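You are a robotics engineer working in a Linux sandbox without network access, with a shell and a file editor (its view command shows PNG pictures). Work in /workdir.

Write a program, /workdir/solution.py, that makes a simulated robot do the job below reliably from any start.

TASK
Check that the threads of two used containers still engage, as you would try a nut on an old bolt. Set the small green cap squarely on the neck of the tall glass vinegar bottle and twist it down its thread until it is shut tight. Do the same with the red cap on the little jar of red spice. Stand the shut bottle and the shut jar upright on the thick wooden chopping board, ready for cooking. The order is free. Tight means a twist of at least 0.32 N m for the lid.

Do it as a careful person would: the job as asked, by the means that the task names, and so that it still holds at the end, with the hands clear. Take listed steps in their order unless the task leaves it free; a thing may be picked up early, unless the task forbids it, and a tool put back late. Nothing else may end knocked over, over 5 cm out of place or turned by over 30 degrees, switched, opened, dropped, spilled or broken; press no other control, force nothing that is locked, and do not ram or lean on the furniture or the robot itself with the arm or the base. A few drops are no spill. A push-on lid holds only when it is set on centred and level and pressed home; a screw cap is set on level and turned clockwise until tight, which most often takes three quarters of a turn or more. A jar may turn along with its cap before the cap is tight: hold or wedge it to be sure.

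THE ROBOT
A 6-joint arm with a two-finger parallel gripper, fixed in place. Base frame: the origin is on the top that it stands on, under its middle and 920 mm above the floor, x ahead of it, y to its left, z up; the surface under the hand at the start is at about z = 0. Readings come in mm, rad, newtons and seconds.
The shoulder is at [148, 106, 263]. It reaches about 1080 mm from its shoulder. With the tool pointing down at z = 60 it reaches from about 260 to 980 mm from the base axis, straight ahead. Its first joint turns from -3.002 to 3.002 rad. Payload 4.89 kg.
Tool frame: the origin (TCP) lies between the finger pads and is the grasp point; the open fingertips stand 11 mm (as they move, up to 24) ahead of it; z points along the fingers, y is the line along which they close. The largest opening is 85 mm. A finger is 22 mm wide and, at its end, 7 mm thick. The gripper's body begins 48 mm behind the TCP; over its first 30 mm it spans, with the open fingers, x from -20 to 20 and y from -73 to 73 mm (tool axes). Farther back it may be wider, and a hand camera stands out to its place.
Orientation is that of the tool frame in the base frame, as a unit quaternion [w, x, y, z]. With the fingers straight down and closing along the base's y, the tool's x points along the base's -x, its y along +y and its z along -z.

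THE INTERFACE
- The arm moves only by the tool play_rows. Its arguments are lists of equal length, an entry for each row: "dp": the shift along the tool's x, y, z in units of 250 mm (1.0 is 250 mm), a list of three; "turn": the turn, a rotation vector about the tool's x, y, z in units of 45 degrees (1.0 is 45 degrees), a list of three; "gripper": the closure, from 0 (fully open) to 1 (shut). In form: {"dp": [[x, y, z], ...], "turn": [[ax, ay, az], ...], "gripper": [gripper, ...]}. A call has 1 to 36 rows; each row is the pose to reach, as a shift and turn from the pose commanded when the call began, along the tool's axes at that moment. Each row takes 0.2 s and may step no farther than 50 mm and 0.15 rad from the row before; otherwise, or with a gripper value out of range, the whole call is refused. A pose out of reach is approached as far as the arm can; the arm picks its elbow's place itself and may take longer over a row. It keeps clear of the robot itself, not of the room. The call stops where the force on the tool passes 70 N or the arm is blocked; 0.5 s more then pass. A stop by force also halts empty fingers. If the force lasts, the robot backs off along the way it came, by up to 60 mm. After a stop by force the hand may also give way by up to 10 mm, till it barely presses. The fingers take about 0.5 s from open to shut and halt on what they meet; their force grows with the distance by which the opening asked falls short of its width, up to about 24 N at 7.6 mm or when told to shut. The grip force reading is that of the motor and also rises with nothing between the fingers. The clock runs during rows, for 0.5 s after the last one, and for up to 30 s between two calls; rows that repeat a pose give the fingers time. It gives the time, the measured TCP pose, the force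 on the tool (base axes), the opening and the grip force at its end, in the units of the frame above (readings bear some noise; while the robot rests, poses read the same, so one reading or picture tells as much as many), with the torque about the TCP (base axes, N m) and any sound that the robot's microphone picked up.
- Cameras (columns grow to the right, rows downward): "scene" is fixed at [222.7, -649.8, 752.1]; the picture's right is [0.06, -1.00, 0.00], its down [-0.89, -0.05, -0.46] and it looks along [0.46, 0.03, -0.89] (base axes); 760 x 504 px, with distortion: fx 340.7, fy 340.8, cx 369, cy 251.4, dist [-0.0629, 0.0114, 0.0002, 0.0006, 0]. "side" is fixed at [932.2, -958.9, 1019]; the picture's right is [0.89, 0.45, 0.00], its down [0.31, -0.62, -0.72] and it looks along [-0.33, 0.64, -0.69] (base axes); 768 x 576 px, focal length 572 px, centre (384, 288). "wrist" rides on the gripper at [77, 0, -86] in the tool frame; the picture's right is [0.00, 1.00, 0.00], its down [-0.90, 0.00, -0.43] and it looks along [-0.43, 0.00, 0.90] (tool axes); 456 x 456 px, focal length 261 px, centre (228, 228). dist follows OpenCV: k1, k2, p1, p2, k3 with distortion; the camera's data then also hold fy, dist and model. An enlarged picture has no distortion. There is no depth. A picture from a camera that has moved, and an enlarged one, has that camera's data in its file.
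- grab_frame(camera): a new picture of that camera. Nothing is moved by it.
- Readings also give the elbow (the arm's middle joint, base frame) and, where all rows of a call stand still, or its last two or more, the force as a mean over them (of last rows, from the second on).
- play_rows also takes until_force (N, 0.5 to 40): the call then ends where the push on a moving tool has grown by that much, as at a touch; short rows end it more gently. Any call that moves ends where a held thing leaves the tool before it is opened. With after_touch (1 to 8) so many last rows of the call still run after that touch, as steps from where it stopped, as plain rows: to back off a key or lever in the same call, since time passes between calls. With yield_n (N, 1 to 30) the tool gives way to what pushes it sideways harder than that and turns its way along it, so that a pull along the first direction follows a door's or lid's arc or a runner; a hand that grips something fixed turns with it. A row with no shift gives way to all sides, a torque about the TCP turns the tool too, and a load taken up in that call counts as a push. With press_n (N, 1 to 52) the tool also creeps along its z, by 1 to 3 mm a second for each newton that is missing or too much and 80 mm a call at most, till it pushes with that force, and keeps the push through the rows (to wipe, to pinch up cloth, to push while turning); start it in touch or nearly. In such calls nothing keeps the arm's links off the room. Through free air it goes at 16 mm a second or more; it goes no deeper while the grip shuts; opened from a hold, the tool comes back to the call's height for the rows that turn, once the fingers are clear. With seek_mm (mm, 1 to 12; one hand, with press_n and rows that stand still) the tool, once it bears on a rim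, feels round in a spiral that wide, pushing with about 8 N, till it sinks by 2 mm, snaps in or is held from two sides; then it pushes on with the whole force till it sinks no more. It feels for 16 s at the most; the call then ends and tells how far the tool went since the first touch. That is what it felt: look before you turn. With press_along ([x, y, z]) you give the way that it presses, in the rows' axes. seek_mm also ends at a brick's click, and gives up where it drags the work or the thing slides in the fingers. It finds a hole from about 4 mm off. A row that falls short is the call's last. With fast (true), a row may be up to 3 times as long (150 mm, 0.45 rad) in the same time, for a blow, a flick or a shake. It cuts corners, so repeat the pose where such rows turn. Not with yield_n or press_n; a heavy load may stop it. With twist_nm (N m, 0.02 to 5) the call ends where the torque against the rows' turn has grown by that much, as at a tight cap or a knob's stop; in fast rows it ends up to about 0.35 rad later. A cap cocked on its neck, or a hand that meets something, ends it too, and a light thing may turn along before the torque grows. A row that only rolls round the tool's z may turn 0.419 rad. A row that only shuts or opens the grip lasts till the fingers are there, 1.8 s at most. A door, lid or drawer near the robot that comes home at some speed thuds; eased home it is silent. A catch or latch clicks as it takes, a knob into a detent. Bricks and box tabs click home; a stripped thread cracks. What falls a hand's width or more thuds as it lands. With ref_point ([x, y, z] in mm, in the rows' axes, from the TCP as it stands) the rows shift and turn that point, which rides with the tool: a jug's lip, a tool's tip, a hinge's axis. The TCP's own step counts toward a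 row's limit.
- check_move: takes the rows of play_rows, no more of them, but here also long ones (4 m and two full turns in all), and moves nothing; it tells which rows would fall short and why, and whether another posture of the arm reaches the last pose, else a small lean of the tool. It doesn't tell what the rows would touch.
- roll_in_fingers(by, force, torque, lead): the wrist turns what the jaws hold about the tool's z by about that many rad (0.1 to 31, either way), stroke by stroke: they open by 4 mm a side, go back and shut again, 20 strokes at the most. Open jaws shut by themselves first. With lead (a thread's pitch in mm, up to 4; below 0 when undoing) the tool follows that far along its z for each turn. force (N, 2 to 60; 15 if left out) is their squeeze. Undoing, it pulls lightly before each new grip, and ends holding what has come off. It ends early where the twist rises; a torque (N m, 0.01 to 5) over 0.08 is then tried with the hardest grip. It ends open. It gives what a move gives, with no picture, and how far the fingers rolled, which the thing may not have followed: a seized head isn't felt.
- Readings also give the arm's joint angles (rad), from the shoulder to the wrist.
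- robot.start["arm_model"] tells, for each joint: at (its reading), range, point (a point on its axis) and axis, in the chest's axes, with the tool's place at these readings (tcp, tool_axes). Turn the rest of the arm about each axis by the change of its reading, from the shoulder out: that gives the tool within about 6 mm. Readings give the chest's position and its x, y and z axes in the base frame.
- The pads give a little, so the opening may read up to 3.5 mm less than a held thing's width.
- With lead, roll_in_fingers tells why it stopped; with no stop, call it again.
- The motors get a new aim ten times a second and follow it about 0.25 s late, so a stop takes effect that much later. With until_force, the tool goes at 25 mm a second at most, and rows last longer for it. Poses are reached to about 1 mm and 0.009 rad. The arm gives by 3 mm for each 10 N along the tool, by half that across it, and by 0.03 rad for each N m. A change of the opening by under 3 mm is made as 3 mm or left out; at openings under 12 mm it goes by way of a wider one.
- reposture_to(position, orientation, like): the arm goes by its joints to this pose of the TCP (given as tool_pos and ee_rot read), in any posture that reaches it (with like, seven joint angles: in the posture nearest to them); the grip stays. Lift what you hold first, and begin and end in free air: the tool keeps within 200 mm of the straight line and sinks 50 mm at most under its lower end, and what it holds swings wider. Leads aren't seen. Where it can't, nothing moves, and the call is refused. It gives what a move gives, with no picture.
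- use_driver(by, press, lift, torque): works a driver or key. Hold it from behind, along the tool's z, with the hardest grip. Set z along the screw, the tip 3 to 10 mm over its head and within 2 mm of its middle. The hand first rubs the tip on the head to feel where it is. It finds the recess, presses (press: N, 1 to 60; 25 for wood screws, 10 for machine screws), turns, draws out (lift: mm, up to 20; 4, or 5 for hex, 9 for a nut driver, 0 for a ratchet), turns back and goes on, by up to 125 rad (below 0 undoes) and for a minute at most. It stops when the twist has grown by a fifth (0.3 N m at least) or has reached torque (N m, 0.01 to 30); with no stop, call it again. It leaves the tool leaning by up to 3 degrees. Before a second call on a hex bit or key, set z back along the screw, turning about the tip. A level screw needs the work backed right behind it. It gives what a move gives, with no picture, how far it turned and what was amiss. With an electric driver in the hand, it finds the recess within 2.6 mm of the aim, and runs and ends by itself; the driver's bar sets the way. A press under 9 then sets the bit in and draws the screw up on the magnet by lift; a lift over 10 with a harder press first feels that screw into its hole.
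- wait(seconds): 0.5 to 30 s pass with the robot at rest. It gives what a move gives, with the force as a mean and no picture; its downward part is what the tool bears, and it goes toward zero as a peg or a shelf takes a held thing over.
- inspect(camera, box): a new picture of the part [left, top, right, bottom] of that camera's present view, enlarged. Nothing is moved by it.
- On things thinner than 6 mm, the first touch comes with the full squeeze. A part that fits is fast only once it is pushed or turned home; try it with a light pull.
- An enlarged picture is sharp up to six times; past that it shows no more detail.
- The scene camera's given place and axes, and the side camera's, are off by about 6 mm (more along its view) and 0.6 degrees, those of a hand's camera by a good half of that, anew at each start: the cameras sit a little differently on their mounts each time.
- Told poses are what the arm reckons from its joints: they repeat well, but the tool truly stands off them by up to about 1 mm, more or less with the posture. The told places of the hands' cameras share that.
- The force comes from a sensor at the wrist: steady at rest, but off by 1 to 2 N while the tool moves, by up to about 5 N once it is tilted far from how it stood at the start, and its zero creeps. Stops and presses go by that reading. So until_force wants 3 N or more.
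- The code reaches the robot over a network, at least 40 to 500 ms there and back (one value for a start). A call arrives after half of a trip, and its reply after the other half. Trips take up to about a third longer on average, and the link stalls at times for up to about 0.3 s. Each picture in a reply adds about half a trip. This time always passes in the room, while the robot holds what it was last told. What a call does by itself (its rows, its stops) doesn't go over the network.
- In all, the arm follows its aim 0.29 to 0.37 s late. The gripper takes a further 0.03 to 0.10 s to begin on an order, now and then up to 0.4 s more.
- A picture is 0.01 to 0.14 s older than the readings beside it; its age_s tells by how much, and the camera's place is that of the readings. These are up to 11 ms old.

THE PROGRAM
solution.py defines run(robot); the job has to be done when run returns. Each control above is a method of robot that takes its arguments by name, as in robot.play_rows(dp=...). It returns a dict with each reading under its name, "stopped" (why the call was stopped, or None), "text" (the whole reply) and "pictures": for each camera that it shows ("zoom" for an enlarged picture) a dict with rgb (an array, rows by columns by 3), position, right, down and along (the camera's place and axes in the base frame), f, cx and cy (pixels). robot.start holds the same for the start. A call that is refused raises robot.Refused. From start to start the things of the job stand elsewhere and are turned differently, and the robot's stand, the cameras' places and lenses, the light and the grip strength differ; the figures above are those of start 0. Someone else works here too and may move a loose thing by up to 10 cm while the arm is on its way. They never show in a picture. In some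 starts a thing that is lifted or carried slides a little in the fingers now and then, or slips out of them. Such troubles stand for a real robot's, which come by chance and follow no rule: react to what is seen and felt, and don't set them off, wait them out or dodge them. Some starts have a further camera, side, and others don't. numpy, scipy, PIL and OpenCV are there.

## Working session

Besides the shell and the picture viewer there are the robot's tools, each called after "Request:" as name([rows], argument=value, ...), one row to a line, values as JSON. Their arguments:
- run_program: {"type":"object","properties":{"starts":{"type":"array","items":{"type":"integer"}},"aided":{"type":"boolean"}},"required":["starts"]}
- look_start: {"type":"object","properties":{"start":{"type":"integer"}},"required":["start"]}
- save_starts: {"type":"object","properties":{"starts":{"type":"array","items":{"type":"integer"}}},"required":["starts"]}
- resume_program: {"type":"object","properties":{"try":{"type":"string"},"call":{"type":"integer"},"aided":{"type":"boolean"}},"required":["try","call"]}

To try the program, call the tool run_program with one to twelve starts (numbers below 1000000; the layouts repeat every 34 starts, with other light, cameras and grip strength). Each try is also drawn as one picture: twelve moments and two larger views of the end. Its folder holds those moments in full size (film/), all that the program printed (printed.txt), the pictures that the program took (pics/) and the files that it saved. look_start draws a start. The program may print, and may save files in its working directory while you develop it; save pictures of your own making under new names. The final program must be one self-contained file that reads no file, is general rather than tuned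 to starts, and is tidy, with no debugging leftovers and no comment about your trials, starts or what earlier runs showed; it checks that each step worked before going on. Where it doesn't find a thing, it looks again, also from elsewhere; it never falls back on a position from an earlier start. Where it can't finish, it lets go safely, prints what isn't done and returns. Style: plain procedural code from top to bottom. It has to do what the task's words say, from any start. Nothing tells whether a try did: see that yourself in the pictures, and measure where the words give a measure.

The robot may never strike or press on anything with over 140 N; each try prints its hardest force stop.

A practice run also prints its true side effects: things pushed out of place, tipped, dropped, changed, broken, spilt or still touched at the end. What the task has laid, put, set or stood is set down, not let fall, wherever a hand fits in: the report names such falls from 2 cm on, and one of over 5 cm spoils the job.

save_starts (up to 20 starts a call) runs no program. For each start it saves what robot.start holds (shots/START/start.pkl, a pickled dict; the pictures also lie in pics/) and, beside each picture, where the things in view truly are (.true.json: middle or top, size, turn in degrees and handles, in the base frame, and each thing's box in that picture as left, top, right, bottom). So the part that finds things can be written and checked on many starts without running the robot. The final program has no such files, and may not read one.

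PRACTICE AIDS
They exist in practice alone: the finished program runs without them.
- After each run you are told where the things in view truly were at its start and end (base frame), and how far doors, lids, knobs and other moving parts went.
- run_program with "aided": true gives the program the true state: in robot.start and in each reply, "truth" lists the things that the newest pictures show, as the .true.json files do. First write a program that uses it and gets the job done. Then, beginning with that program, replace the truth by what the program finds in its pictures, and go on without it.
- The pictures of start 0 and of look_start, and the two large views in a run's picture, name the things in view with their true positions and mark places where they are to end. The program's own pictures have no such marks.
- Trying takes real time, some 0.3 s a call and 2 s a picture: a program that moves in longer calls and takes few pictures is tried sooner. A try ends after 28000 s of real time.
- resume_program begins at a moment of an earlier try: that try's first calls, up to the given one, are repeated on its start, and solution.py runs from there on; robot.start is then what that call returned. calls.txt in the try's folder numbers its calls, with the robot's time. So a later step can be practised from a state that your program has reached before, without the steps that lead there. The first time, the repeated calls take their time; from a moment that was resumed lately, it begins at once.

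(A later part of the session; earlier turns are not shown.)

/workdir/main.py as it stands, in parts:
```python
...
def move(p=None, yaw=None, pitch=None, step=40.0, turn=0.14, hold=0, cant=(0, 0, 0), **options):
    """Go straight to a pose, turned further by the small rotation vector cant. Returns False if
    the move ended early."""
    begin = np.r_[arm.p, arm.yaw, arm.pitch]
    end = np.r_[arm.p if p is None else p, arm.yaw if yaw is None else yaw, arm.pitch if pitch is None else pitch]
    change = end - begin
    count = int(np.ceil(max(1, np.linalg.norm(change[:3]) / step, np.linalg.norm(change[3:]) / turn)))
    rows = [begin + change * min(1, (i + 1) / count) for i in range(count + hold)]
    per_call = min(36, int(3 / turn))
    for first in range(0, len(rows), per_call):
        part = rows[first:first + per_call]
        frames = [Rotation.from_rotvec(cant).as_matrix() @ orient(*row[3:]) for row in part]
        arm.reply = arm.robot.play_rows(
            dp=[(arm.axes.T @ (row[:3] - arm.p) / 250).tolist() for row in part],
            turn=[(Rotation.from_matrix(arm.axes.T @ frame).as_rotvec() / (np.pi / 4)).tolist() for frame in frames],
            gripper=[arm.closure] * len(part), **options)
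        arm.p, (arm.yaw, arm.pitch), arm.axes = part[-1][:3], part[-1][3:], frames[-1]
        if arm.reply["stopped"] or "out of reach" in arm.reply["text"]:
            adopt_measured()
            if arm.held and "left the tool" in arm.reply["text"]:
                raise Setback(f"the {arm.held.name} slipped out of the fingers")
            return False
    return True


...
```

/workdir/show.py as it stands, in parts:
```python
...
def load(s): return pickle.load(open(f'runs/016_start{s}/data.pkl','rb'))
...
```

Request:
run_program(starts=[136,137,138,139,140,141,142,143,144,145,146,147])

```text
start 136: the program ran to its end; ended at 421 s after 286 calls; force stops 1, the hardest at 73 N; side effects: none; picture: runs/051_start136/film.png
truly, at the start (base frame, mm): vinegar bottle middle [1021.0, 5.0, 117.0], turned 128.0 degrees; spice jar middle [573.0, -82.0, 50.0], turned 140.0 degrees; chopping board middle [322.0, -460.0, 20.0], turned 180.0 degrees; lid middle [430.0, -100.0, 9.0], turned 180.0 degrees; lid middle [680.0, -100.0, 9.0], turned 180.0 degrees
truly, at the end (base frame, mm): vinegar bottle middle [271.0, -303.0, 157.0], turned 71.0 degrees; spice jar middle [351.0, -289.0, 90.0], turned -15.0 degrees; chopping board middle [321.0, -463.0, 20.0], turned -180.0 degrees; lid middle [271.0, -303.0, 268.0], turned 11.0 degrees; lid middle [351.0, -289.0, 135.0], turned -154.0 degrees; peeled potato middle [469.0, -346.0, 63.0], turned -161.0 degrees; glass water bowl middle [331.0, -463.0, 83.0], turned -180.0 degrees
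The spice jar is shut tight and stands on the board.
The vinegar bottle is shut tight and stands on the board.

start 137: the program ran to its end; ended at 381 s after 270 calls; force stops 0; side effects: none; picture: runs/051_start137/film.png
truly, at the start (base frame, mm): vinegar bottle middle [896.0, -61.0, 117.0], turned -171.0 degrees; spice jar middle [667.0, 4.0, 50.0], turned 143.0 degrees; chopping board middle [422.0, -460.0, 20.0], turned 180.0 degrees; glass water bowl middle [432.0, -460.0, 83.0], turned -180.0 degrees; peeled potato middle [569.0, -340.0, 63.0], turned -161.0 degrees
truly, at the end (base frame, mm): vinegar bottle middle [347.0, -303.0, 157.0], turned 131.0 degrees; spice jar middle [457.0, -290.0, 90.0], turned 40.0 degrees; chopping board middle [422.0, -460.0, 20.0], turned -180.0 degrees; lid middle [347.0, -303.0, 268.0], turned -7.0 degrees; lid middle [457.0, -290.0, 135.0], turned -27.0 degrees; peeled potato middle [569.0, -340.0, 63.0], turned -161.0 degrees; glass water bowl middle [432.0, -460.0, 83.0], turned -180.0 degrees
The spice jar is shut tight and stands on the board.
The vinegar bottle is shut tight and stands on the board.

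start 138: the program ran to its end; ended at 487 s after 282 calls; force stops 0; side effects: none; picture: runs/051_start138/film.png
truly, at the start (base frame, mm): vinegar bottle middle [960.0, 85.0, 117.0], turned -79.0 degrees; spice jar middle [675.0, 52.0, 50.0], turned 156.0 degrees; chopping board middle [422.0, -410.0, 20.0], turned 180.0 degrees
truly, at the end (base frame, mm): vinegar bottle middle [360.0, -254.0, 157.0], turned -136.0 degrees; spice jar middle [458.0, -240.0, 90.0], turned 9.0 degrees; chopping board middle [421.0, -412.0, 20.0], turned -180.0 degrees; lid middle [360.0, -254.0, 268.0], turned -1.0 degrees; lid middle [458.0, -240.0, 135.0], turned -73.0 degrees; peeled potato middle [568.0, -292.0, 63.0], turned -161.0 degrees; glass water bowl middle [431.0, -412.0, 83.0], turned -180.0 degrees
The spice jar is shut tight and stands on the board.
The vinegar bottle is shut tight and stands on the board.

start 139: the program ran to its end; ended at 431 s after 274 calls; force stops 0; side effects: none; picture: runs/051_start139/film.png
truly, at the start (base frame, mm): vinegar bottle middle [922.0, -94.0, 117.0], turned 154.0 degrees; spice jar middle [425.0, -10.0, 50.0], turned -149.0 degrees; chopping board middle [372.0, -460.0, 20.0], turned 180.0 degrees
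truly, at the end (base frame, mm): vinegar bottle middle [304.0, -303.0, 157.0], turned 97.0 degrees; spice jar middle [415.0, -289.0, 90.0], turned 73.0 degrees; chopping board middle [371.0, -462.0, 20.0], turned -180.0 degrees; lid middle [304.0, -303.0, 268.0], turned 12.0 degrees; lid middle [415.0, -289.0, 135.0], turned -163.0 degrees; peeled potato middle [518.0, -342.0, 63.0], turned -161.0 degrees; glass water bowl middle [381.0, -462.0, 83.0], turned -180.0 degrees
truly, parts that move: cloth drawer slides from 0 (shut) to 350 (open) mm: 0 at the start, 0 to 0 on the way, 0 at the end
The spice jar is shut tight and stands on the board.
The vinegar bottle is shut tight and stands on the board.

start 140: the program ran to its end; ended at 415 s after 278 calls; force stops 0; side effects: none; picture: runs/051_start140/film.png
truly, at the start (base frame, mm): vinegar bottle middle [965.0, 111.0, 117.0], turned 167.0 degrees; spice jar middle [882.0, -39.0, 50.0], turned 92.0 degrees; chopping board middle [472.0, -410.0, 20.0], turned 180.0 degrees; peeled potato middle [619.0, -290.0, 63.0], turned -161.0 degrees
truly, at the end (base frame, mm): vinegar bottle middle [396.0, -253.0, 157.0], turned 101.0 degrees; spice jar middle [504.0, -239.0, 90.0], turned -53.0 degrees; chopping board middle [471.0, -412.0, 20.0], turned -180.0 degrees; lid middle [396.0, -253.0, 268.0], turned -3.0 degrees; lid middle [504.0, -239.0, 135.0], turned -78.0 degrees; peeled potato middle [620.0, -294.0, 63.0], turned -161.0 degrees; glass water bowl middle [481.0, -412.0, 83.0], turned -180.0 degrees
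The spice jar is shut tight and stands on the board.
The vinegar bottle is shut tight and stands on the board.

start 141: the program ran to its end; ended at 507 s after 282 calls; force stops 0; side effects: none; picture: runs/051_start141/film.png
truly, at the start (base frame, mm): vinegar bottle middle [1064.0, 48.0, 117.0], turned -124.0 degrees; spice jar middle [515.0, 127.0, 50.0], turned 37.0 degrees; chopping board middle [422.0, -410.0, 20.0], turned 180.0 degrees; glass water bowl middle [432.0, -410.0, 83.0], turned -180.0 degrees; potato middle [95.0, -398.0, 88.0], turned -85.0 degrees; potato middle [84.0, -325.0, 72.0], turned 136.0 degrees; peeled potato middle [569.0, -290.0, 63.0], turned -161.0 degrees
truly, at the end (base frame, mm): vinegar bottle middle [348.0, -252.0, 157.0], turned 173.0 degrees; spice jar middle [450.0, -238.0, 90.0], turned -107.0 degrees; chopping board middle [421.0, -413.0, 20.0], turned -180.0 degrees; lid middle [348.0, -252.0, 268.0], turned -12.0 degrees; lid middle [450.0, -238.0, 135.0], turned -67.0 degrees; peeled potato middle [569.0, -295.0, 63.0], turned -161.0 degrees; glass water bowl middle [431.0, -413.0, 83.0], turned -180.0 degrees
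truly, parts that move: cloth drawer slides from 0 (shut) to 350 (open) mm: 0 at the start, 0 to 0 on the way, 0 at the end
The spice jar is shut tight and stands on the board.
The vinegar bottle is shut tight and stands on the board.

start 142: the program ran to its end; ended at 420 s after 281 calls; force stops 0; side effects: none; picture: runs/051_start142/film.png
truly, at the start (base frame, mm): vinegar bottle middle [1058.0, -44.0, 117.0], turned -76.0 degrees; spice jar middle [636.0, -157.0, 50.0], turned 154.0 degrees; chopping board middle [422.0, -460.0, 20.0], turned 180.0 degrees
truly, at the end (base frame, mm): vinegar bottle middle [352.0, -300.0, 157.0], turned -139.0 degrees; spice jar middle [462.0, -291.0, 90.0], turned 26.0 degrees; chopping board middle [421.0, -462.0, 20.0], turned -180.0 degrees; lid middle [352.0, -300.0, 268.0], turned -11.0 degrees; lid middle [462.0, -291.0, 135.0], turned -92.0 degrees; peeled potato middle [568.0, -342.0, 63.0], turned -161.0 degrees; glass water bowl middle [431.0, -462.0, 83.0], turned -180.0 degrees
The spice jar is shut tight and stands on the board.
The vinegar bottle is shut tight and stands on the board.

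start 143: the program ran to its end; ended at 548 s after 358 calls; force stops 1, the hardest at 70 N; side effects: none; picture: runs/051_start143/film.png
truly, at the start (base frame, mm): vinegar bottle middle [940.0, -45.0, 117.0], turned -65.0 degrees; spice jar middle [824.0, -2.0, 50.0], turned 133.0 degrees; chopping board middle [422.0, -460.0, 20.0], turned 180.0 degrees; potato middle [95.0, -448.0, 88.0], turned -85.0 degrees; glass water bowl middle [432.0, -460.0, 83.0], turned -180.0 degrees; potato middle [84.0, -375.0, 72.0], turned 136.0 degrees; potato middle [43.0, -475.0, 77.0], turned 123.0 degrees; potato middle [-6.0, -397.0, 83.0], turned -88.0 degrees; large glass bowl middle [16.0, -408.0, 59.0], turned 180.0 degrees; peeled potato middle [569.0, -340.0, 63.0], turned -161.0 degrees; potato middle [11.0, -361.0, 34.0], turned -175.0 degrees; potato middle [18.0, -430.0, 34.0], turned 171.0 degrees
truly, at the end (base frame, mm): vinegar bottle middle [349.0, -302.0, 157.0], turned -123.0 degrees; spice jar middle [460.0, -289.0, 90.0], turned -47.0 degrees; chopping board middle [421.0, -463.0, 20.0], turned -180.0 degrees; lid middle [349.0, -302.0, 268.0], turned -7.0 degrees; lid middle [460.0, -289.0, 135.0], turned -105.0 degrees; peeled potato middle [570.0, -345.0, 63.0], turned -161.0 degrees; glass water bowl middle [431.0, -463.0, 83.0], turned -180.0 degrees
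The spice jar is shut tight and stands on the board.
The vinegar bottle is shut tight and stands on the board.

start 144: the program ran to its end; ended at 440 s after 296 calls; force stops 0; side effects: none; picture: runs/051_start144/film.png
truly, at the start (base frame, mm): vinegar bottle middle [1085.0, -131.0, 117.0], turned 64.0 degrees; spice jar middle [693.0, -9.0, 50.0], turned 120.0 degrees; chopping board middle [422.0, -460.0, 20.0], turned 180.0 degrees; lid middle [530.0, -100.0, 9.0], turned 180.0 degrees
truly, at the end (base frame, mm): vinegar bottle middle [358.0, -304.0, 157.0], turned 9.0 degrees; spice jar middle [457.0, -290.0, 90.0], turned 1.0 degrees; chopping board middle [421.0, -462.0, 20.0], turned -180.0 degrees; lid middle [358.0, -304.0, 268.0], turned -11.0 degrees; lid middle [457.0, -290.0, 135.0], turned -50.0 degrees; peeled potato middle [568.0, -342.0, 63.0], turned -161.0 degrees; glass water bowl middle [431.0, -462.0, 83.0], turned -180.0 degrees
The spice jar is shut tight and stands on the board.
The vinegar bottle is shut tight and stands on the board.

start 145: the program ran to its end; ended at 388 s after 265 calls; force stops 0; side effects: none; picture: runs/051_start145/film.png
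truly, at the start (base frame, mm): vinegar bottle middle [708.0, -61.0, 117.0], turned 69.0 degrees; spice jar middle [497.0, 81.0, 50.0], turned 126.0 degrees; chopping board middle [422.0, -410.0, 20.0], turned 180.0 degrees; lid middle [530.0, -50.0, 9.0], turned 180.0 degrees; peeled potato middle [569.0, -290.0, 63.0], turned -161.0 degrees; glass water bowl middle [432.0, -410.0, 83.0], turned -180.0 degrees
truly, at the end (base frame, mm): vinegar bottle middle [349.0, -252.0, 157.0], turned 13.0 degrees; spice jar middle [460.0, -238.0, 90.0], turned -17.0 degrees; chopping board middle [421.0, -412.0, 20.0], turned -180.0 degrees; lid middle [349.0, -252.0, 268.0], turned -3.0 degrees; lid middle [460.0, -238.0, 135.0], turned -137.0 degrees; peeled potato middle [567.0, -293.0, 63.0], turned -161.0 degrees; glass water bowl middle [431.0, -412.0, 83.0], turned -180.0 degrees
The spice jar is shut tight and stands on the board.
The vinegar bottle is shut tight and stands on the board.

start 146: the program ran to its end; ended at 564 s after 286 calls; force stops 0; side effects: none; picture: runs/051_start146/film.png
truly, at the start (base frame, mm): vinegar bottle middle [1067.0, 6.0, 117.0], turned 110.0 degrees; spice jar middle [617.0, 103.0, 50.0], turned -18.0 degrees; chopping board middle [422.0, -410.0, 20.0], turned 180.0 degrees
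truly, at the end (base frame, mm): vinegar bottle middle [352.0, -250.0, 157.0], turned 51.0 degrees; spice jar middle [453.0, -239.0, 90.0], turned -170.0 degrees; chopping board middle [421.0, -411.0, 20.0], turned -180.0 degrees; lid middle [352.0, -250.0, 268.0], turned -7.0 degrees; lid middle [453.0, -239.0, 135.0], turned -74.0 degrees; peeled potato middle [568.0, -292.0, 63.0], turned -161.0 degrees; glass water bowl middle [431.0, -412.0, 83.0], turned -180.0 degrees
The spice jar is shut tight and stands on the board.
The vinegar bottle is shut tight and stands on the board.

start 147: the program ran to its end; ended at 440 s after 256 calls; force stops 0; side effects: none; picture: runs/051_start147/film.png
truly, at the start (base frame, mm): vinegar bottle middle [789.0, -9.0, 117.0], turned 53.0 degrees; spice jar middle [573.0, -185.0, 50.0], turned -62.0 degrees; chopping board middle [422.0, -460.0, 20.0], turned 180.0 degrees; peeled potato middle [569.0, -340.0, 63.0], turned -161.0 degrees; glass water bowl middle [432.0, -460.0, 83.0], turned -180.0 degrees; lid middle [530.0, -100.0, 9.0], turned 180.0 degrees
truly, at the end (base frame, mm): vinegar bottle middle [352.0, -304.0, 157.0], turned -10.0 degrees; spice jar middle [453.0, -287.0, 90.0], turned 159.0 degrees; chopping board middle [421.0, -462.0, 20.0], turned -180.0 degrees; lid middle [352.0, -304.0, 268.0], turned -37.0 degrees; lid middle [453.0, -287.0, 135.0], turned 11.0 degrees; peeled potato middle [567.0, -342.0, 63.0], turned -161.0 degrees; glass water bowl middle [431.0, -462.0, 83.0], turned -180.0 degrees
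The spice jar is shut tight and stands on the board.
The vinegar bottle is shut tight and stands on the board.
```

```bash
cd /workdir && cat > turned.py <<'EOF'
import glob, json, sys, numpy as np
# start: (bottle0, jar0, bottle1, jar1, green1, red1)
R={136:(128,140,71,-15,11,-154),137:(-171,143,131,40,-7,-27),138:(-79,156,-136,9,-1,-73),139:(154,-149,97,73,12,-163),140:(167,92,101,-53,-3,-78),
141:(-124,37,173,-107,-12,-67),142:(-76,154,-139,26,-11,-92),143:(-65,133,-123,-47,-7,-105),144:(64,120,9,1,-11,-50),145:(69,126,13,-17,-3,-137),146:(110,-18,51,-170,-7,-74),147:(53,-62,-10,159,-37,11)}
for s,(b0,j0,b1,j1,g1,r1) in R.items():
    J=[json.load(open(f)) for f in sorted(glob.glob(f'runs/051_start{s}/pics/*_zoom.json'))]
    H=[(j['position'][2],np.degrees(np.arctan2(j['right'][1],j['right'][0]))) for j in J if 570<j['f']<610 and abs(j['cy']-101)<22 and (j['position'][2]<120 or 190<j['position'][2]<225 or 322<j['position'][2]<360)]
    groups=[]
    for z,y in H:
        if z<120: groups.append([(z,y)])
        elif groups: groups[-1].append((z,y))
    out=[]
    for g,(v0,v1,c1) in zip(groups,((j0,j1,r1),(b0,b1,g1))):
        rel0=180+g[1][1]-g[0][1]-v0
        out.append(round((rel0-(c1-v1))%360))
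    print(s,len(groups),[len(g) for g in groups],'jar, bottle turned',out)
EOF
python turned.py
```

```text
136 2 [3, 3] jar, bottle turned [270, 272]
137 2 [3, 3] jar, bottle turned [269, 270]
138 0 [] jar, bottle turned []
139 0 [] jar, bottle turned []
140 0 [] jar, bottle turned []
141 2 [3, 3] jar, bottle turned [273, 271]
142 0 [] jar, bottle turned []Traceback (most recent call last):
  File "/workdir/turned.py", line 14, in <module>
    rel0=180+g[1][1]-g[0][1]-v0
             ~^^^
IndexError: list index out of range
```

View /workdir/runs/051_start136/film.png

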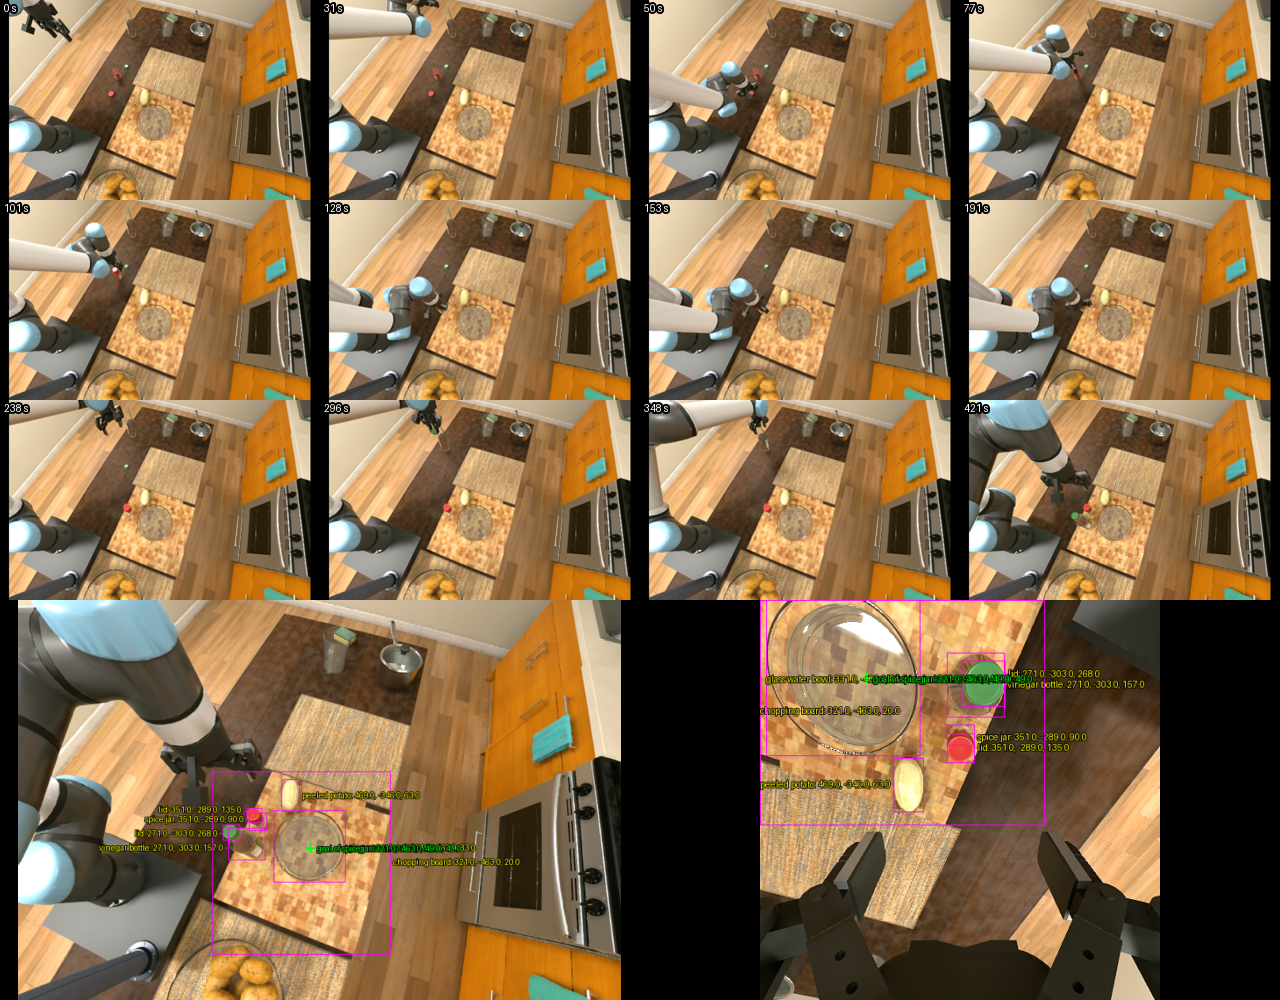

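```bash
cd /workdir && python - <<'EOF'
import re
s=open('turned.py').read()
a=s.index("    H=[("); b=s.index("    groups=[]")
s=s[:a]+'''    C=[j for j in J if j['position'][2]<122 and j['along'][2]<-.88]
    f0,cy0=C[0]['f'],C[0]['cy']
    H=[(j['position'][2],np.degrees(np.arctan2(j['right'][1],j['right'][0]))) for j in J if abs(j['f']-f0)<25 and abs(j['cy']-cy0)<16 and j['along'][2]<-.88 and (j['position'][2]<122 or 185<j['position'][2]<220 or 318<j['position'][2]<352)]
'''+s[b:]
open('turned.py','w').write(s)
EOF
python turned.py
```

```text
136 2 [3, 3] jar, bottle turned [270, 272]
137 2 [3, 3] jar, bottle turned [269, 270]
138 2 [3, 3] jar, bottle turned [269, 270]
139 2 [3, 3] jar, bottle turned [270, 271]
140 2 [3, 3] jar, bottle turned [270, 272]
141 2 [3, 3] jar, bottle turned [273, 271]
142 2 [3, 4] jar, bottle turned [270, 269]
143 2 [7, 7] jar, bottle turned [270, 270]
144 2 [3, 3] jar, bottle turned [275, 277]
145 2 [3, 3] jar, bottle turned [269, 270]
146 2 [3, 3] jar, bottle turned [270, 269]
147 2 [3, 3] jar, bottle turned [271, 270]
```

```bash
cd /workdir && cp main.py main_v5.py && cmp main.py solution.py
```

```text
(no output)
```

Request:
run_program(starts=[148,149,150,151,152,153,154,155,156,157,158,159])

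```text
start 148: the program ran to its end; ended at 462 s after 292 calls; force stops 0; side effects: none; picture: runs/052_start148/film.png
truly, at the start (base frame, mm): vinegar bottle middle [900.0, -137.0, 117.0], turned -178.0 degrees; spice jar middle [811.0, 60.0, 50.0], turned 52.0 degrees; chopping board middle [422.0, -460.0, 20.0], turned 180.0 degrees; glass water bowl middle [432.0, -460.0, 83.0], turned -180.0 degrees; peeled potato middle [569.0, -340.0, 63.0], turned -161.0 degrees; potato middle [84.0, -375.0, 72.0], turned 136.0 degrees; potato middle [95.0, -448.0, 88.0], turned -85.0 degrees
truly, at the end (base frame, mm): vinegar bottle middle [355.0, -303.0, 157.0], turned 127.0 degrees; spice jar middle [466.0, -290.0, 90.0], turned -75.0 degrees; chopping board middle [421.0, -462.0, 20.0], turned -180.0 degrees; lid middle [355.0, -303.0, 268.0], turned -13.0 degrees; lid middle [466.0, -290.0, 135.0], turned -54.0 degrees; peeled potato middle [568.0, -342.0, 63.0], turned -161.0 degrees; glass water bowl middle [431.0, -462.0, 83.0], turned -180.0 degrees
The spice jar is shut tight and stands on the board.
The vinegar bottle is shut tight and stands on the board.

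start 149: the program ran to its end; ended at 444 s after 278 calls; force stops 0; side effects: none; picture: runs/052_start149/film.png
truly, at the start (base frame, mm): vinegar bottle middle [1027.0, -16.0, 117.0], turned 85.0 degrees; spice jar middle [844.0, 12.0, 50.0], turned -18.0 degrees; chopping board middle [422.0, -460.0, 20.0], turned 180.0 degrees; glass water bowl middle [432.0, -460.0, 83.0], turned -180.0 degrees; peeled potato middle [569.0, -340.0, 63.0], turned -161.0 degrees
truly, at the end (base frame, mm): vinegar bottle middle [352.0, -302.0, 157.0], turned 22.0 degrees; spice jar middle [454.0, -289.0, 90.0], turned -138.0 degrees; chopping board middle [422.0, -461.0, 20.0], turned -180.0 degrees; lid middle [352.0, -302.0, 268.0], turned -12.0 degrees; lid middle [454.0, -289.0, 135.0], turned -42.0 degrees; peeled potato middle [568.0, -341.0, 63.0], turned -161.0 degrees; glass water bowl middle [432.0, -461.0, 83.0], turned -180.0 degrees
The spice jar is shut tight and stands on the board.
The vinegar bottle is shut tight and stands on the board.

start 150: the program ran to its end; ended at 460 s after 280 calls; force stops 0; side effects: none; picture: runs/052_start150/film.png
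truly, at the start (base frame, mm): vinegar bottle middle [919.0, -71.0, 117.0], turned 63.0 degrees; spice jar middle [678.0, 54.0, 50.0], turned 78.0 degrees; chopping board middle [472.0, -460.0, 20.0], turned 180.0 degrees
truly, at the end (base frame, mm): vinegar bottle middle [388.0, -303.0, 157.0], turned 6.0 degrees; spice jar middle [499.0, -288.0, 90.0], turned -77.0 degrees; chopping board middle [471.0, -463.0, 20.0], turned -180.0 degrees; lid middle [388.0, -303.0, 268.0], turned 8.0 degrees; lid middle [499.0, -288.0, 135.0], turned -77.0 degrees; peeled potato middle [619.0, -345.0, 63.0], turned -161.0 degrees; glass water bowl middle [481.0, -463.0, 83.0], turned -180.0 degrees
The spice jar is shut tight and stands on the board.
The vinegar bottle is shut tight and stands on the board.

start 151: the program ran to its end; ended at 578 s after 294 calls; force stops 0; side effects: none; picture: runs/052_start151/film.png
truly, at the start (base frame, mm): vinegar bottle middle [704.0, -23.0, 117.0], turned -92.0 degrees; spice jar middle [638.0, -106.0, 50.0], turned 82.0 degrees; chopping board middle [372.0, -460.0, 20.0], turned 180.0 degrees
truly, at the end (base frame, mm): vinegar bottle middle [299.0, -301.0, 157.0], turned -150.0 degrees; spice jar middle [409.0, -289.0, 90.0], turned -75.0 degrees; chopping board middle [371.0, -462.0, 20.0], turned -180.0 degrees; lid middle [299.0, -301.0, 268.0], turned 7.0 degrees; lid middle [409.0, -289.0, 135.0], turned 161.0 degrees; peeled potato middle [518.0, -342.0, 63.0], turned -161.0 degrees; glass water bowl middle [381.0, -462.0, 83.0], turned -180.0 degrees
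truly, parts that move: cloth drawer slides from 0 (shut) to 350 (open) mm: 0 at the start, 0 to 0 on the way, 0 at the end
The spice jar is shut tight and stands on the board.
The vinegar bottle is shut tight and stands on the board.

start 152: the program ran to its end; ended at 458 s after 259 calls; force stops 0; side effects: none; picture: runs/052_start152/film.png
truly, at the start (base frame, mm): vinegar bottle middle [789.0, 66.0, 117.0], turned -69.0 degrees; spice jar middle [463.0, -180.0, 50.0], turned -4.0 degrees; chopping board middle [372.0, -460.0, 20.0], turned 180.0 degrees; glass water bowl middle [382.0, -460.0, 83.0], turned -180.0 degrees; peeled potato middle [519.0, -340.0, 63.0], turned -161.0 degrees
truly, at the end (base frame, mm): vinegar bottle middle [302.0, -294.0, 157.0], turned -128.0 degrees; spice jar middle [412.0, -281.0, 90.0], turned -165.0 degrees; chopping board middle [371.0, -462.0, 20.0], turned -180.0 degrees; lid middle [302.0, -294.0, 268.0], turned 15.0 degrees; lid middle [412.0, -281.0, 135.0], turned 23.0 degrees; peeled potato middle [518.0, -342.0, 63.0], turned -161.0 degrees; glass water bowl middle [381.0, -462.0, 83.0], turned -180.0 degrees
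The spice jar is shut tight and stands on the board.
The vinegar bottle is shut tight and stands on the board.

start 153: the program ran to its end; ended at 576 s after 357 calls; force stops 1, the hardest at 70 N; side effects: none; picture: runs/052_start153/film.png
truly, at the start (base frame, mm): vinegar bottle middle [925.0, 39.0, 117.0], turned -15.0 degrees; spice jar middle [635.0, -75.0, 50.0], turned 155.0 degrees; chopping board middle [372.0, -460.0, 20.0], turned 180.0 degrees; peeled potato middle [519.0, -340.0, 63.0], turned -161.0 degrees; glass water bowl middle [382.0, -460.0, 83.0], turned -180.0 degrees; lid middle [480.0, -100.0, 9.0], turned 180.0 degrees
truly, at the end (base frame, mm): vinegar bottle middle [301.0, -305.0, 157.0], turned -72.0 degrees; spice jar middle [403.0, -292.0, 90.0], turned -136.0 degrees; chopping board middle [370.0, -467.0, 20.0], turned -180.0 degrees; lid middle [301.0, -305.0, 268.0], turned 12.0 degrees; lid middle [403.0, -292.0, 135.0], turned 139.0 degrees; peeled potato middle [518.0, -349.0, 63.0], turned -161.0 degrees; glass water bowl middle [380.0, -466.0, 83.0], turned -180.0 degrees
truly, parts that move: cloth drawer slides from 0 (shut) to 350 (open) mm: 0 at the start, 0 to 0 on the way, 0 at the end
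Trying again: the cap of the spice jar is not tight yet
The spice jar is shut tight and stands on the board.
The vinegar bottle is shut tight and stands on the board.

start 154: the program ran to its end; ended at 458 s after 285 calls; force stops 0; side effects: none; picture: runs/052_start154/film.png
truly, at the start (base frame, mm): vinegar bottle middle [1030.0, 9.0, 117.0], turned 89.0 degrees; spice jar middle [721.0, 64.0, 50.0], turned -49.0 degrees; chopping board middle [422.0, -460.0, 20.0], turned 180.0 degrees; lid middle [530.0, -100.0, 9.0], turned 180.0 degrees
truly, at the end (base frame, mm): vinegar bottle middle [353.0, -301.0, 157.0], turned 31.0 degrees; spice jar middle [454.0, -290.0, 90.0], turned -177.0 degrees; chopping board middle [421.0, -462.0, 20.0], turned -180.0 degrees; lid middle [353.0, -301.0, 268.0], turned -7.0 degrees; lid middle [454.0, -290.0, 135.0], turned -47.0 degrees; peeled potato middle [570.0, -345.0, 63.0], turned -161.0 degrees; glass water bowl middle [431.0, -462.0, 83.0], turned -180.0 degrees
The spice jar is shut tight and stands on the board.
The vinegar bottle is shut tight and stands on the board.

start 155: the program ran to its end; ended at 1104 s after 632 calls; force stops 0; side effects: spice jar tipped; picture: runs/052_start155/film.png
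truly, at the start (base frame, mm): vinegar bottle middle [1090.0, 50.0, 117.0], turned -122.0 degrees; spice jar middle [643.0, -69.0, 50.0], turned 25.0 degrees; chopping board middle [422.0, -460.0, 20.0], turned 180.0 degrees; glass water bowl middle [432.0, -460.0, 83.0], turned -180.0 degrees; peeled potato middle [569.0, -340.0, 63.0], turned -161.0 degrees
truly, at the end (base frame, mm): vinegar bottle middle [353.0, -305.0, 157.0], turned 175.0 degrees; spice jar middle [448.0, -59.0, 22.0], turned -88.0 degrees; chopping board middle [421.0, -462.0, 20.0], turned -180.0 degrees; lid middle [353.0, -305.0, 268.0], turned -7.0 degrees; glass water bowl middle [431.0, -462.0, 83.0], turned -180.0 degrees; peeled potato middle [568.0, -342.0, 63.0], turned -161.0 degrees; potato middle [84.0, -375.0, 72.0], turned 136.0 degrees; potato middle [95.0, -448.0, 88.0], turned -85.0 degrees; lid middle [404.0, -60.0, 22.0], turned -88.0 degrees
truly, parts that move: cloth drawer slides from 0 (shut) to 350 (open) mm: 0 at the start, 0 to 0 on the way, 0 at the end
Trying again: the spice jar slipped out of the fingers
Trying again: the spice jar has been moved
Trying again: the spice jar does not show from close by
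Trying again: the spice jar has been moved
Trying again: the spice jar does not show from close by
Trying again: the spice jar has been moved
Trying again: the spice jar is not in sight
Trying again: the spice jar has been moved
Trying again: there is no free place on the board
Trying again: there is no free place on the board
Trying again: there is no free place on the board
Trying again: there is no free place on the board
Trying again: there is no free place on the board
Trying again: there is no free place on the board
Trying again: there is no free place on the board
Trying again: there is no free place on the board
The spice jar is shut tight and does NOT stand on the board.
The vinegar bottle is shut tight and stands on the board.

start 156: the program ran to its end; ended at 383 s after 262 calls; force stops 0; side effects: none; picture: runs/052_start156/film.png
truly, at the start (base frame, mm): vinegar bottle middle [871.0, 30.0, 117.0], turned -78.0 degrees; spice jar middle [644.0, 62.0, 50.0], turned -104.0 degrees; chopping board middle [472.0, -460.0, 20.0], turned 180.0 degrees
truly, at the end (base frame, mm): vinegar bottle middle [398.0, -302.0, 157.0], turned -134.0 degrees; spice jar middle [499.0, -289.0, 90.0], turned 123.0 degrees; chopping board middle [471.0, -462.0, 20.0], turned -180.0 degrees; lid middle [398.0, -302.0, 268.0], turned -101.0 degrees; lid middle [499.0, -289.0, 135.0], turned -56.0 degrees; peeled potato middle [618.0, -342.0, 63.0], turned -161.0 degrees; glass water bowl middle [481.0, -462.0, 83.0], turned -180.0 degrees
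The spice jar is shut tight and stands on the board.
The vinegar bottle is shut tight and stands on the board.

start 157: the program ran to its end; ended at 423 s after 282 calls; force stops 0; side effects: none; picture: runs/052_start157/film.png
truly, at the start (base frame, mm): vinegar bottle middle [1112.0, -6.0, 117.0], turned 109.0 degrees; spice jar middle [491.0, -25.0, 50.0], turned -66.0 degrees; chopping board middle [472.0, -460.0, 20.0], turned 180.0 degrees; lid middle [580.0, -100.0, 9.0], turned 180.0 degrees; peeled potato middle [619.0, -340.0, 63.0], turned -161.0 degrees; glass water bowl middle [482.0, -460.0, 83.0], turned -180.0 degrees
truly, at the end (base frame, mm): vinegar bottle middle [402.0, -303.0, 157.0], turned 47.0 degrees; spice jar middle [512.0, -289.0, 90.0], turned 164.0 degrees; chopping board middle [471.0, -462.0, 20.0], turned -180.0 degrees; lid middle [402.0, -303.0, 268.0], turned 3.0 degrees; lid middle [512.0, -289.0, 135.0], turned 104.0 degrees; peeled potato middle [620.0, -344.0, 63.0], turned -161.0 degrees; glass water bowl middle [481.0, -462.0, 83.0], turned -180.0 degrees
The spice jar is shut tight and stands on the board.
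The vinegar bottle is shut tight and stands on the board.

start 158: the program ran to its end; ended at 456 s after 259 calls; force stops 0; side effects: none; picture: runs/052_start158/film.png
truly, at the start (base frame, mm): vinegar bottle middle [850.0, -8.0, 117.0], turned -42.0 degrees; spice jar middle [755.0, -162.0, 50.0], turned 73.0 degrees; chopping board middle [372.0, -460.0, 20.0], turned 180.0 degrees; lid middle [480.0, -100.0, 9.0], turned 180.0 degrees; peeled potato middle [519.0, -340.0, 63.0], turned -161.0 degrees
truly, at the end (base frame, mm): vinegar bottle middle [296.0, -301.0, 157.0], turned -96.0 degrees; spice jar middle [396.0, -289.0, 90.0], turned -84.0 degrees; chopping board middle [371.0, -463.0, 20.0], turned -180.0 degrees; lid middle [296.0, -301.0, 268.0], turned 14.0 degrees; lid middle [396.0, -289.0, 135.0], turned -90.0 degrees; peeled potato middle [518.0, -343.0, 63.0], turned -161.0 degrees; glass water bowl middle [381.0, -462.0, 83.0], turned -180.0 degrees
The spice jar is shut tight and stands on the board.
The vinegar bottle is shut tight and stands on the board.

start 159: the program ran to its end; ended at 426 s after 284 calls; force stops 0; side effects: none; picture: runs/052_start159/film.png
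truly, at the start (base frame, mm): vinegar bottle middle [1087.0, -119.0, 117.0], turned 16.0 degrees; spice jar middle [623.0, -53.0, 50.0], turned 103.0 degrees; chopping board middle [422.0, -460.0, 20.0], turned 180.0 degrees
truly, at the end (base frame, mm): vinegar bottle middle [352.0, -303.0, 157.0], turned -45.0 degrees; spice jar middle [461.0, -290.0, 90.0], turned -41.0 degrees; chopping board middle [421.0, -462.0, 20.0], turned -180.0 degrees; lid middle [352.0, -303.0, 268.0], turned -7.0 degrees; lid middle [461.0, -290.0, 135.0], turned -156.0 degrees; peeled potato middle [570.0, -344.0, 63.0], turned -161.0 degrees; glass water bowl middle [431.0, -462.0, 83.0], turned -180.0 degrees
truly, parts that move: cloth drawer slides from 0 (shut) to 350 (open) mm: 0 at the start, 0 to 0 on the way, 0 at the end
The spice jar is shut tight and stands on the board.
The vinegar bottle is shut tight and stands on the board.
```

```bash
cd /workdir; awk 'NR>=56 && NR<=160' runs/052_start155/calls.txt | sed 's/ s / /; s/play_rows/p/' | tr '\n' ';'; ls runs/052_start155/film
```

```text
56 96.2 p;57 100.3 p;58 100.5 inspect;59 102.9 p;60 104.2 p;61 106.0 p;62 107.1 p;63 108.5 p;64 109.6 p;65 112.0 p;66 113.4 p;67 114.7 p;68 115.0 inspect;69 116.4 p;70 119.4 p;71 120.7 p;72 122.7 p;73 124.8 p;74 126.8 p;75 128.7 p;76 130.7 p;77 132.6 p;78 134.6 p;79 137.8 p;80 138.9 p;81 142.2 p;82 143.8 p;83 145.2 p;84 146.5 p;85 148.8 p;86 150.0 p;87 151.6 p;88 152.9 p;89 153.2 inspect;90 155.6 p;91 156.9 wait;92 158.2 wait;93 159.5 wait;94 160.8 wait;95 163.4 p;96 164.7 p;97 166.2 p;98 167.6 p;99 169.1 p;100 170.7 p;101 172.2 p;102 173.6 p;103 175.0 p;104 176.3 p;105 177.8 p;106 179.1 p;107 180.5 p;108 182.0 p;109 183.6 p;110 185.1 p;111 186.6 p;112 188.2 p;113 189.7 p;114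 191.3 p;115 192.8 p;116 194.5 p;117 196.1 p;118 197.6 p;119 199.2 p;120 200.7 p;121 202.2 p;122 203.7 p;123 205.3 p;124 206.8 p;125 209.8 p;126 211.1 p;127 211.4 inspect;128 212.8 p;129 214.0 p;130 215.7 p;131 217.1 p;132 217.4 inspect;133 218.8 p;134 221.7 p;135 223.1 p;136 225.1 p;137 227.2 p;138 229.0 p;139 232.2 p;140 234.2 p;141 235.9 p;142 237.8 p;143 239.0 p;144 240.9 p;145 241.3 grab_frame;146 244.6 p;147 244.9 grab_frame;148 247.6 p;149 247.9 grab_frame;150 250.4 p;151 250.7 grab_frame;152 253.3 p;153 253.6 grab_frame;154 255.9 p;155 256.2 grab_frame;156 258.7 p;157 259.0 grab_frame;158 263.9 p;159 264.3 grab_frame;160 268.8 p;00_0s.png
01_40s.png
02_78s.png
03_131s.png
04_182s.png
05_254s.png
06_362s.png
07_498s.png
08_653s.png
09_805s.png
10_944s.png
11_1104s.png
```

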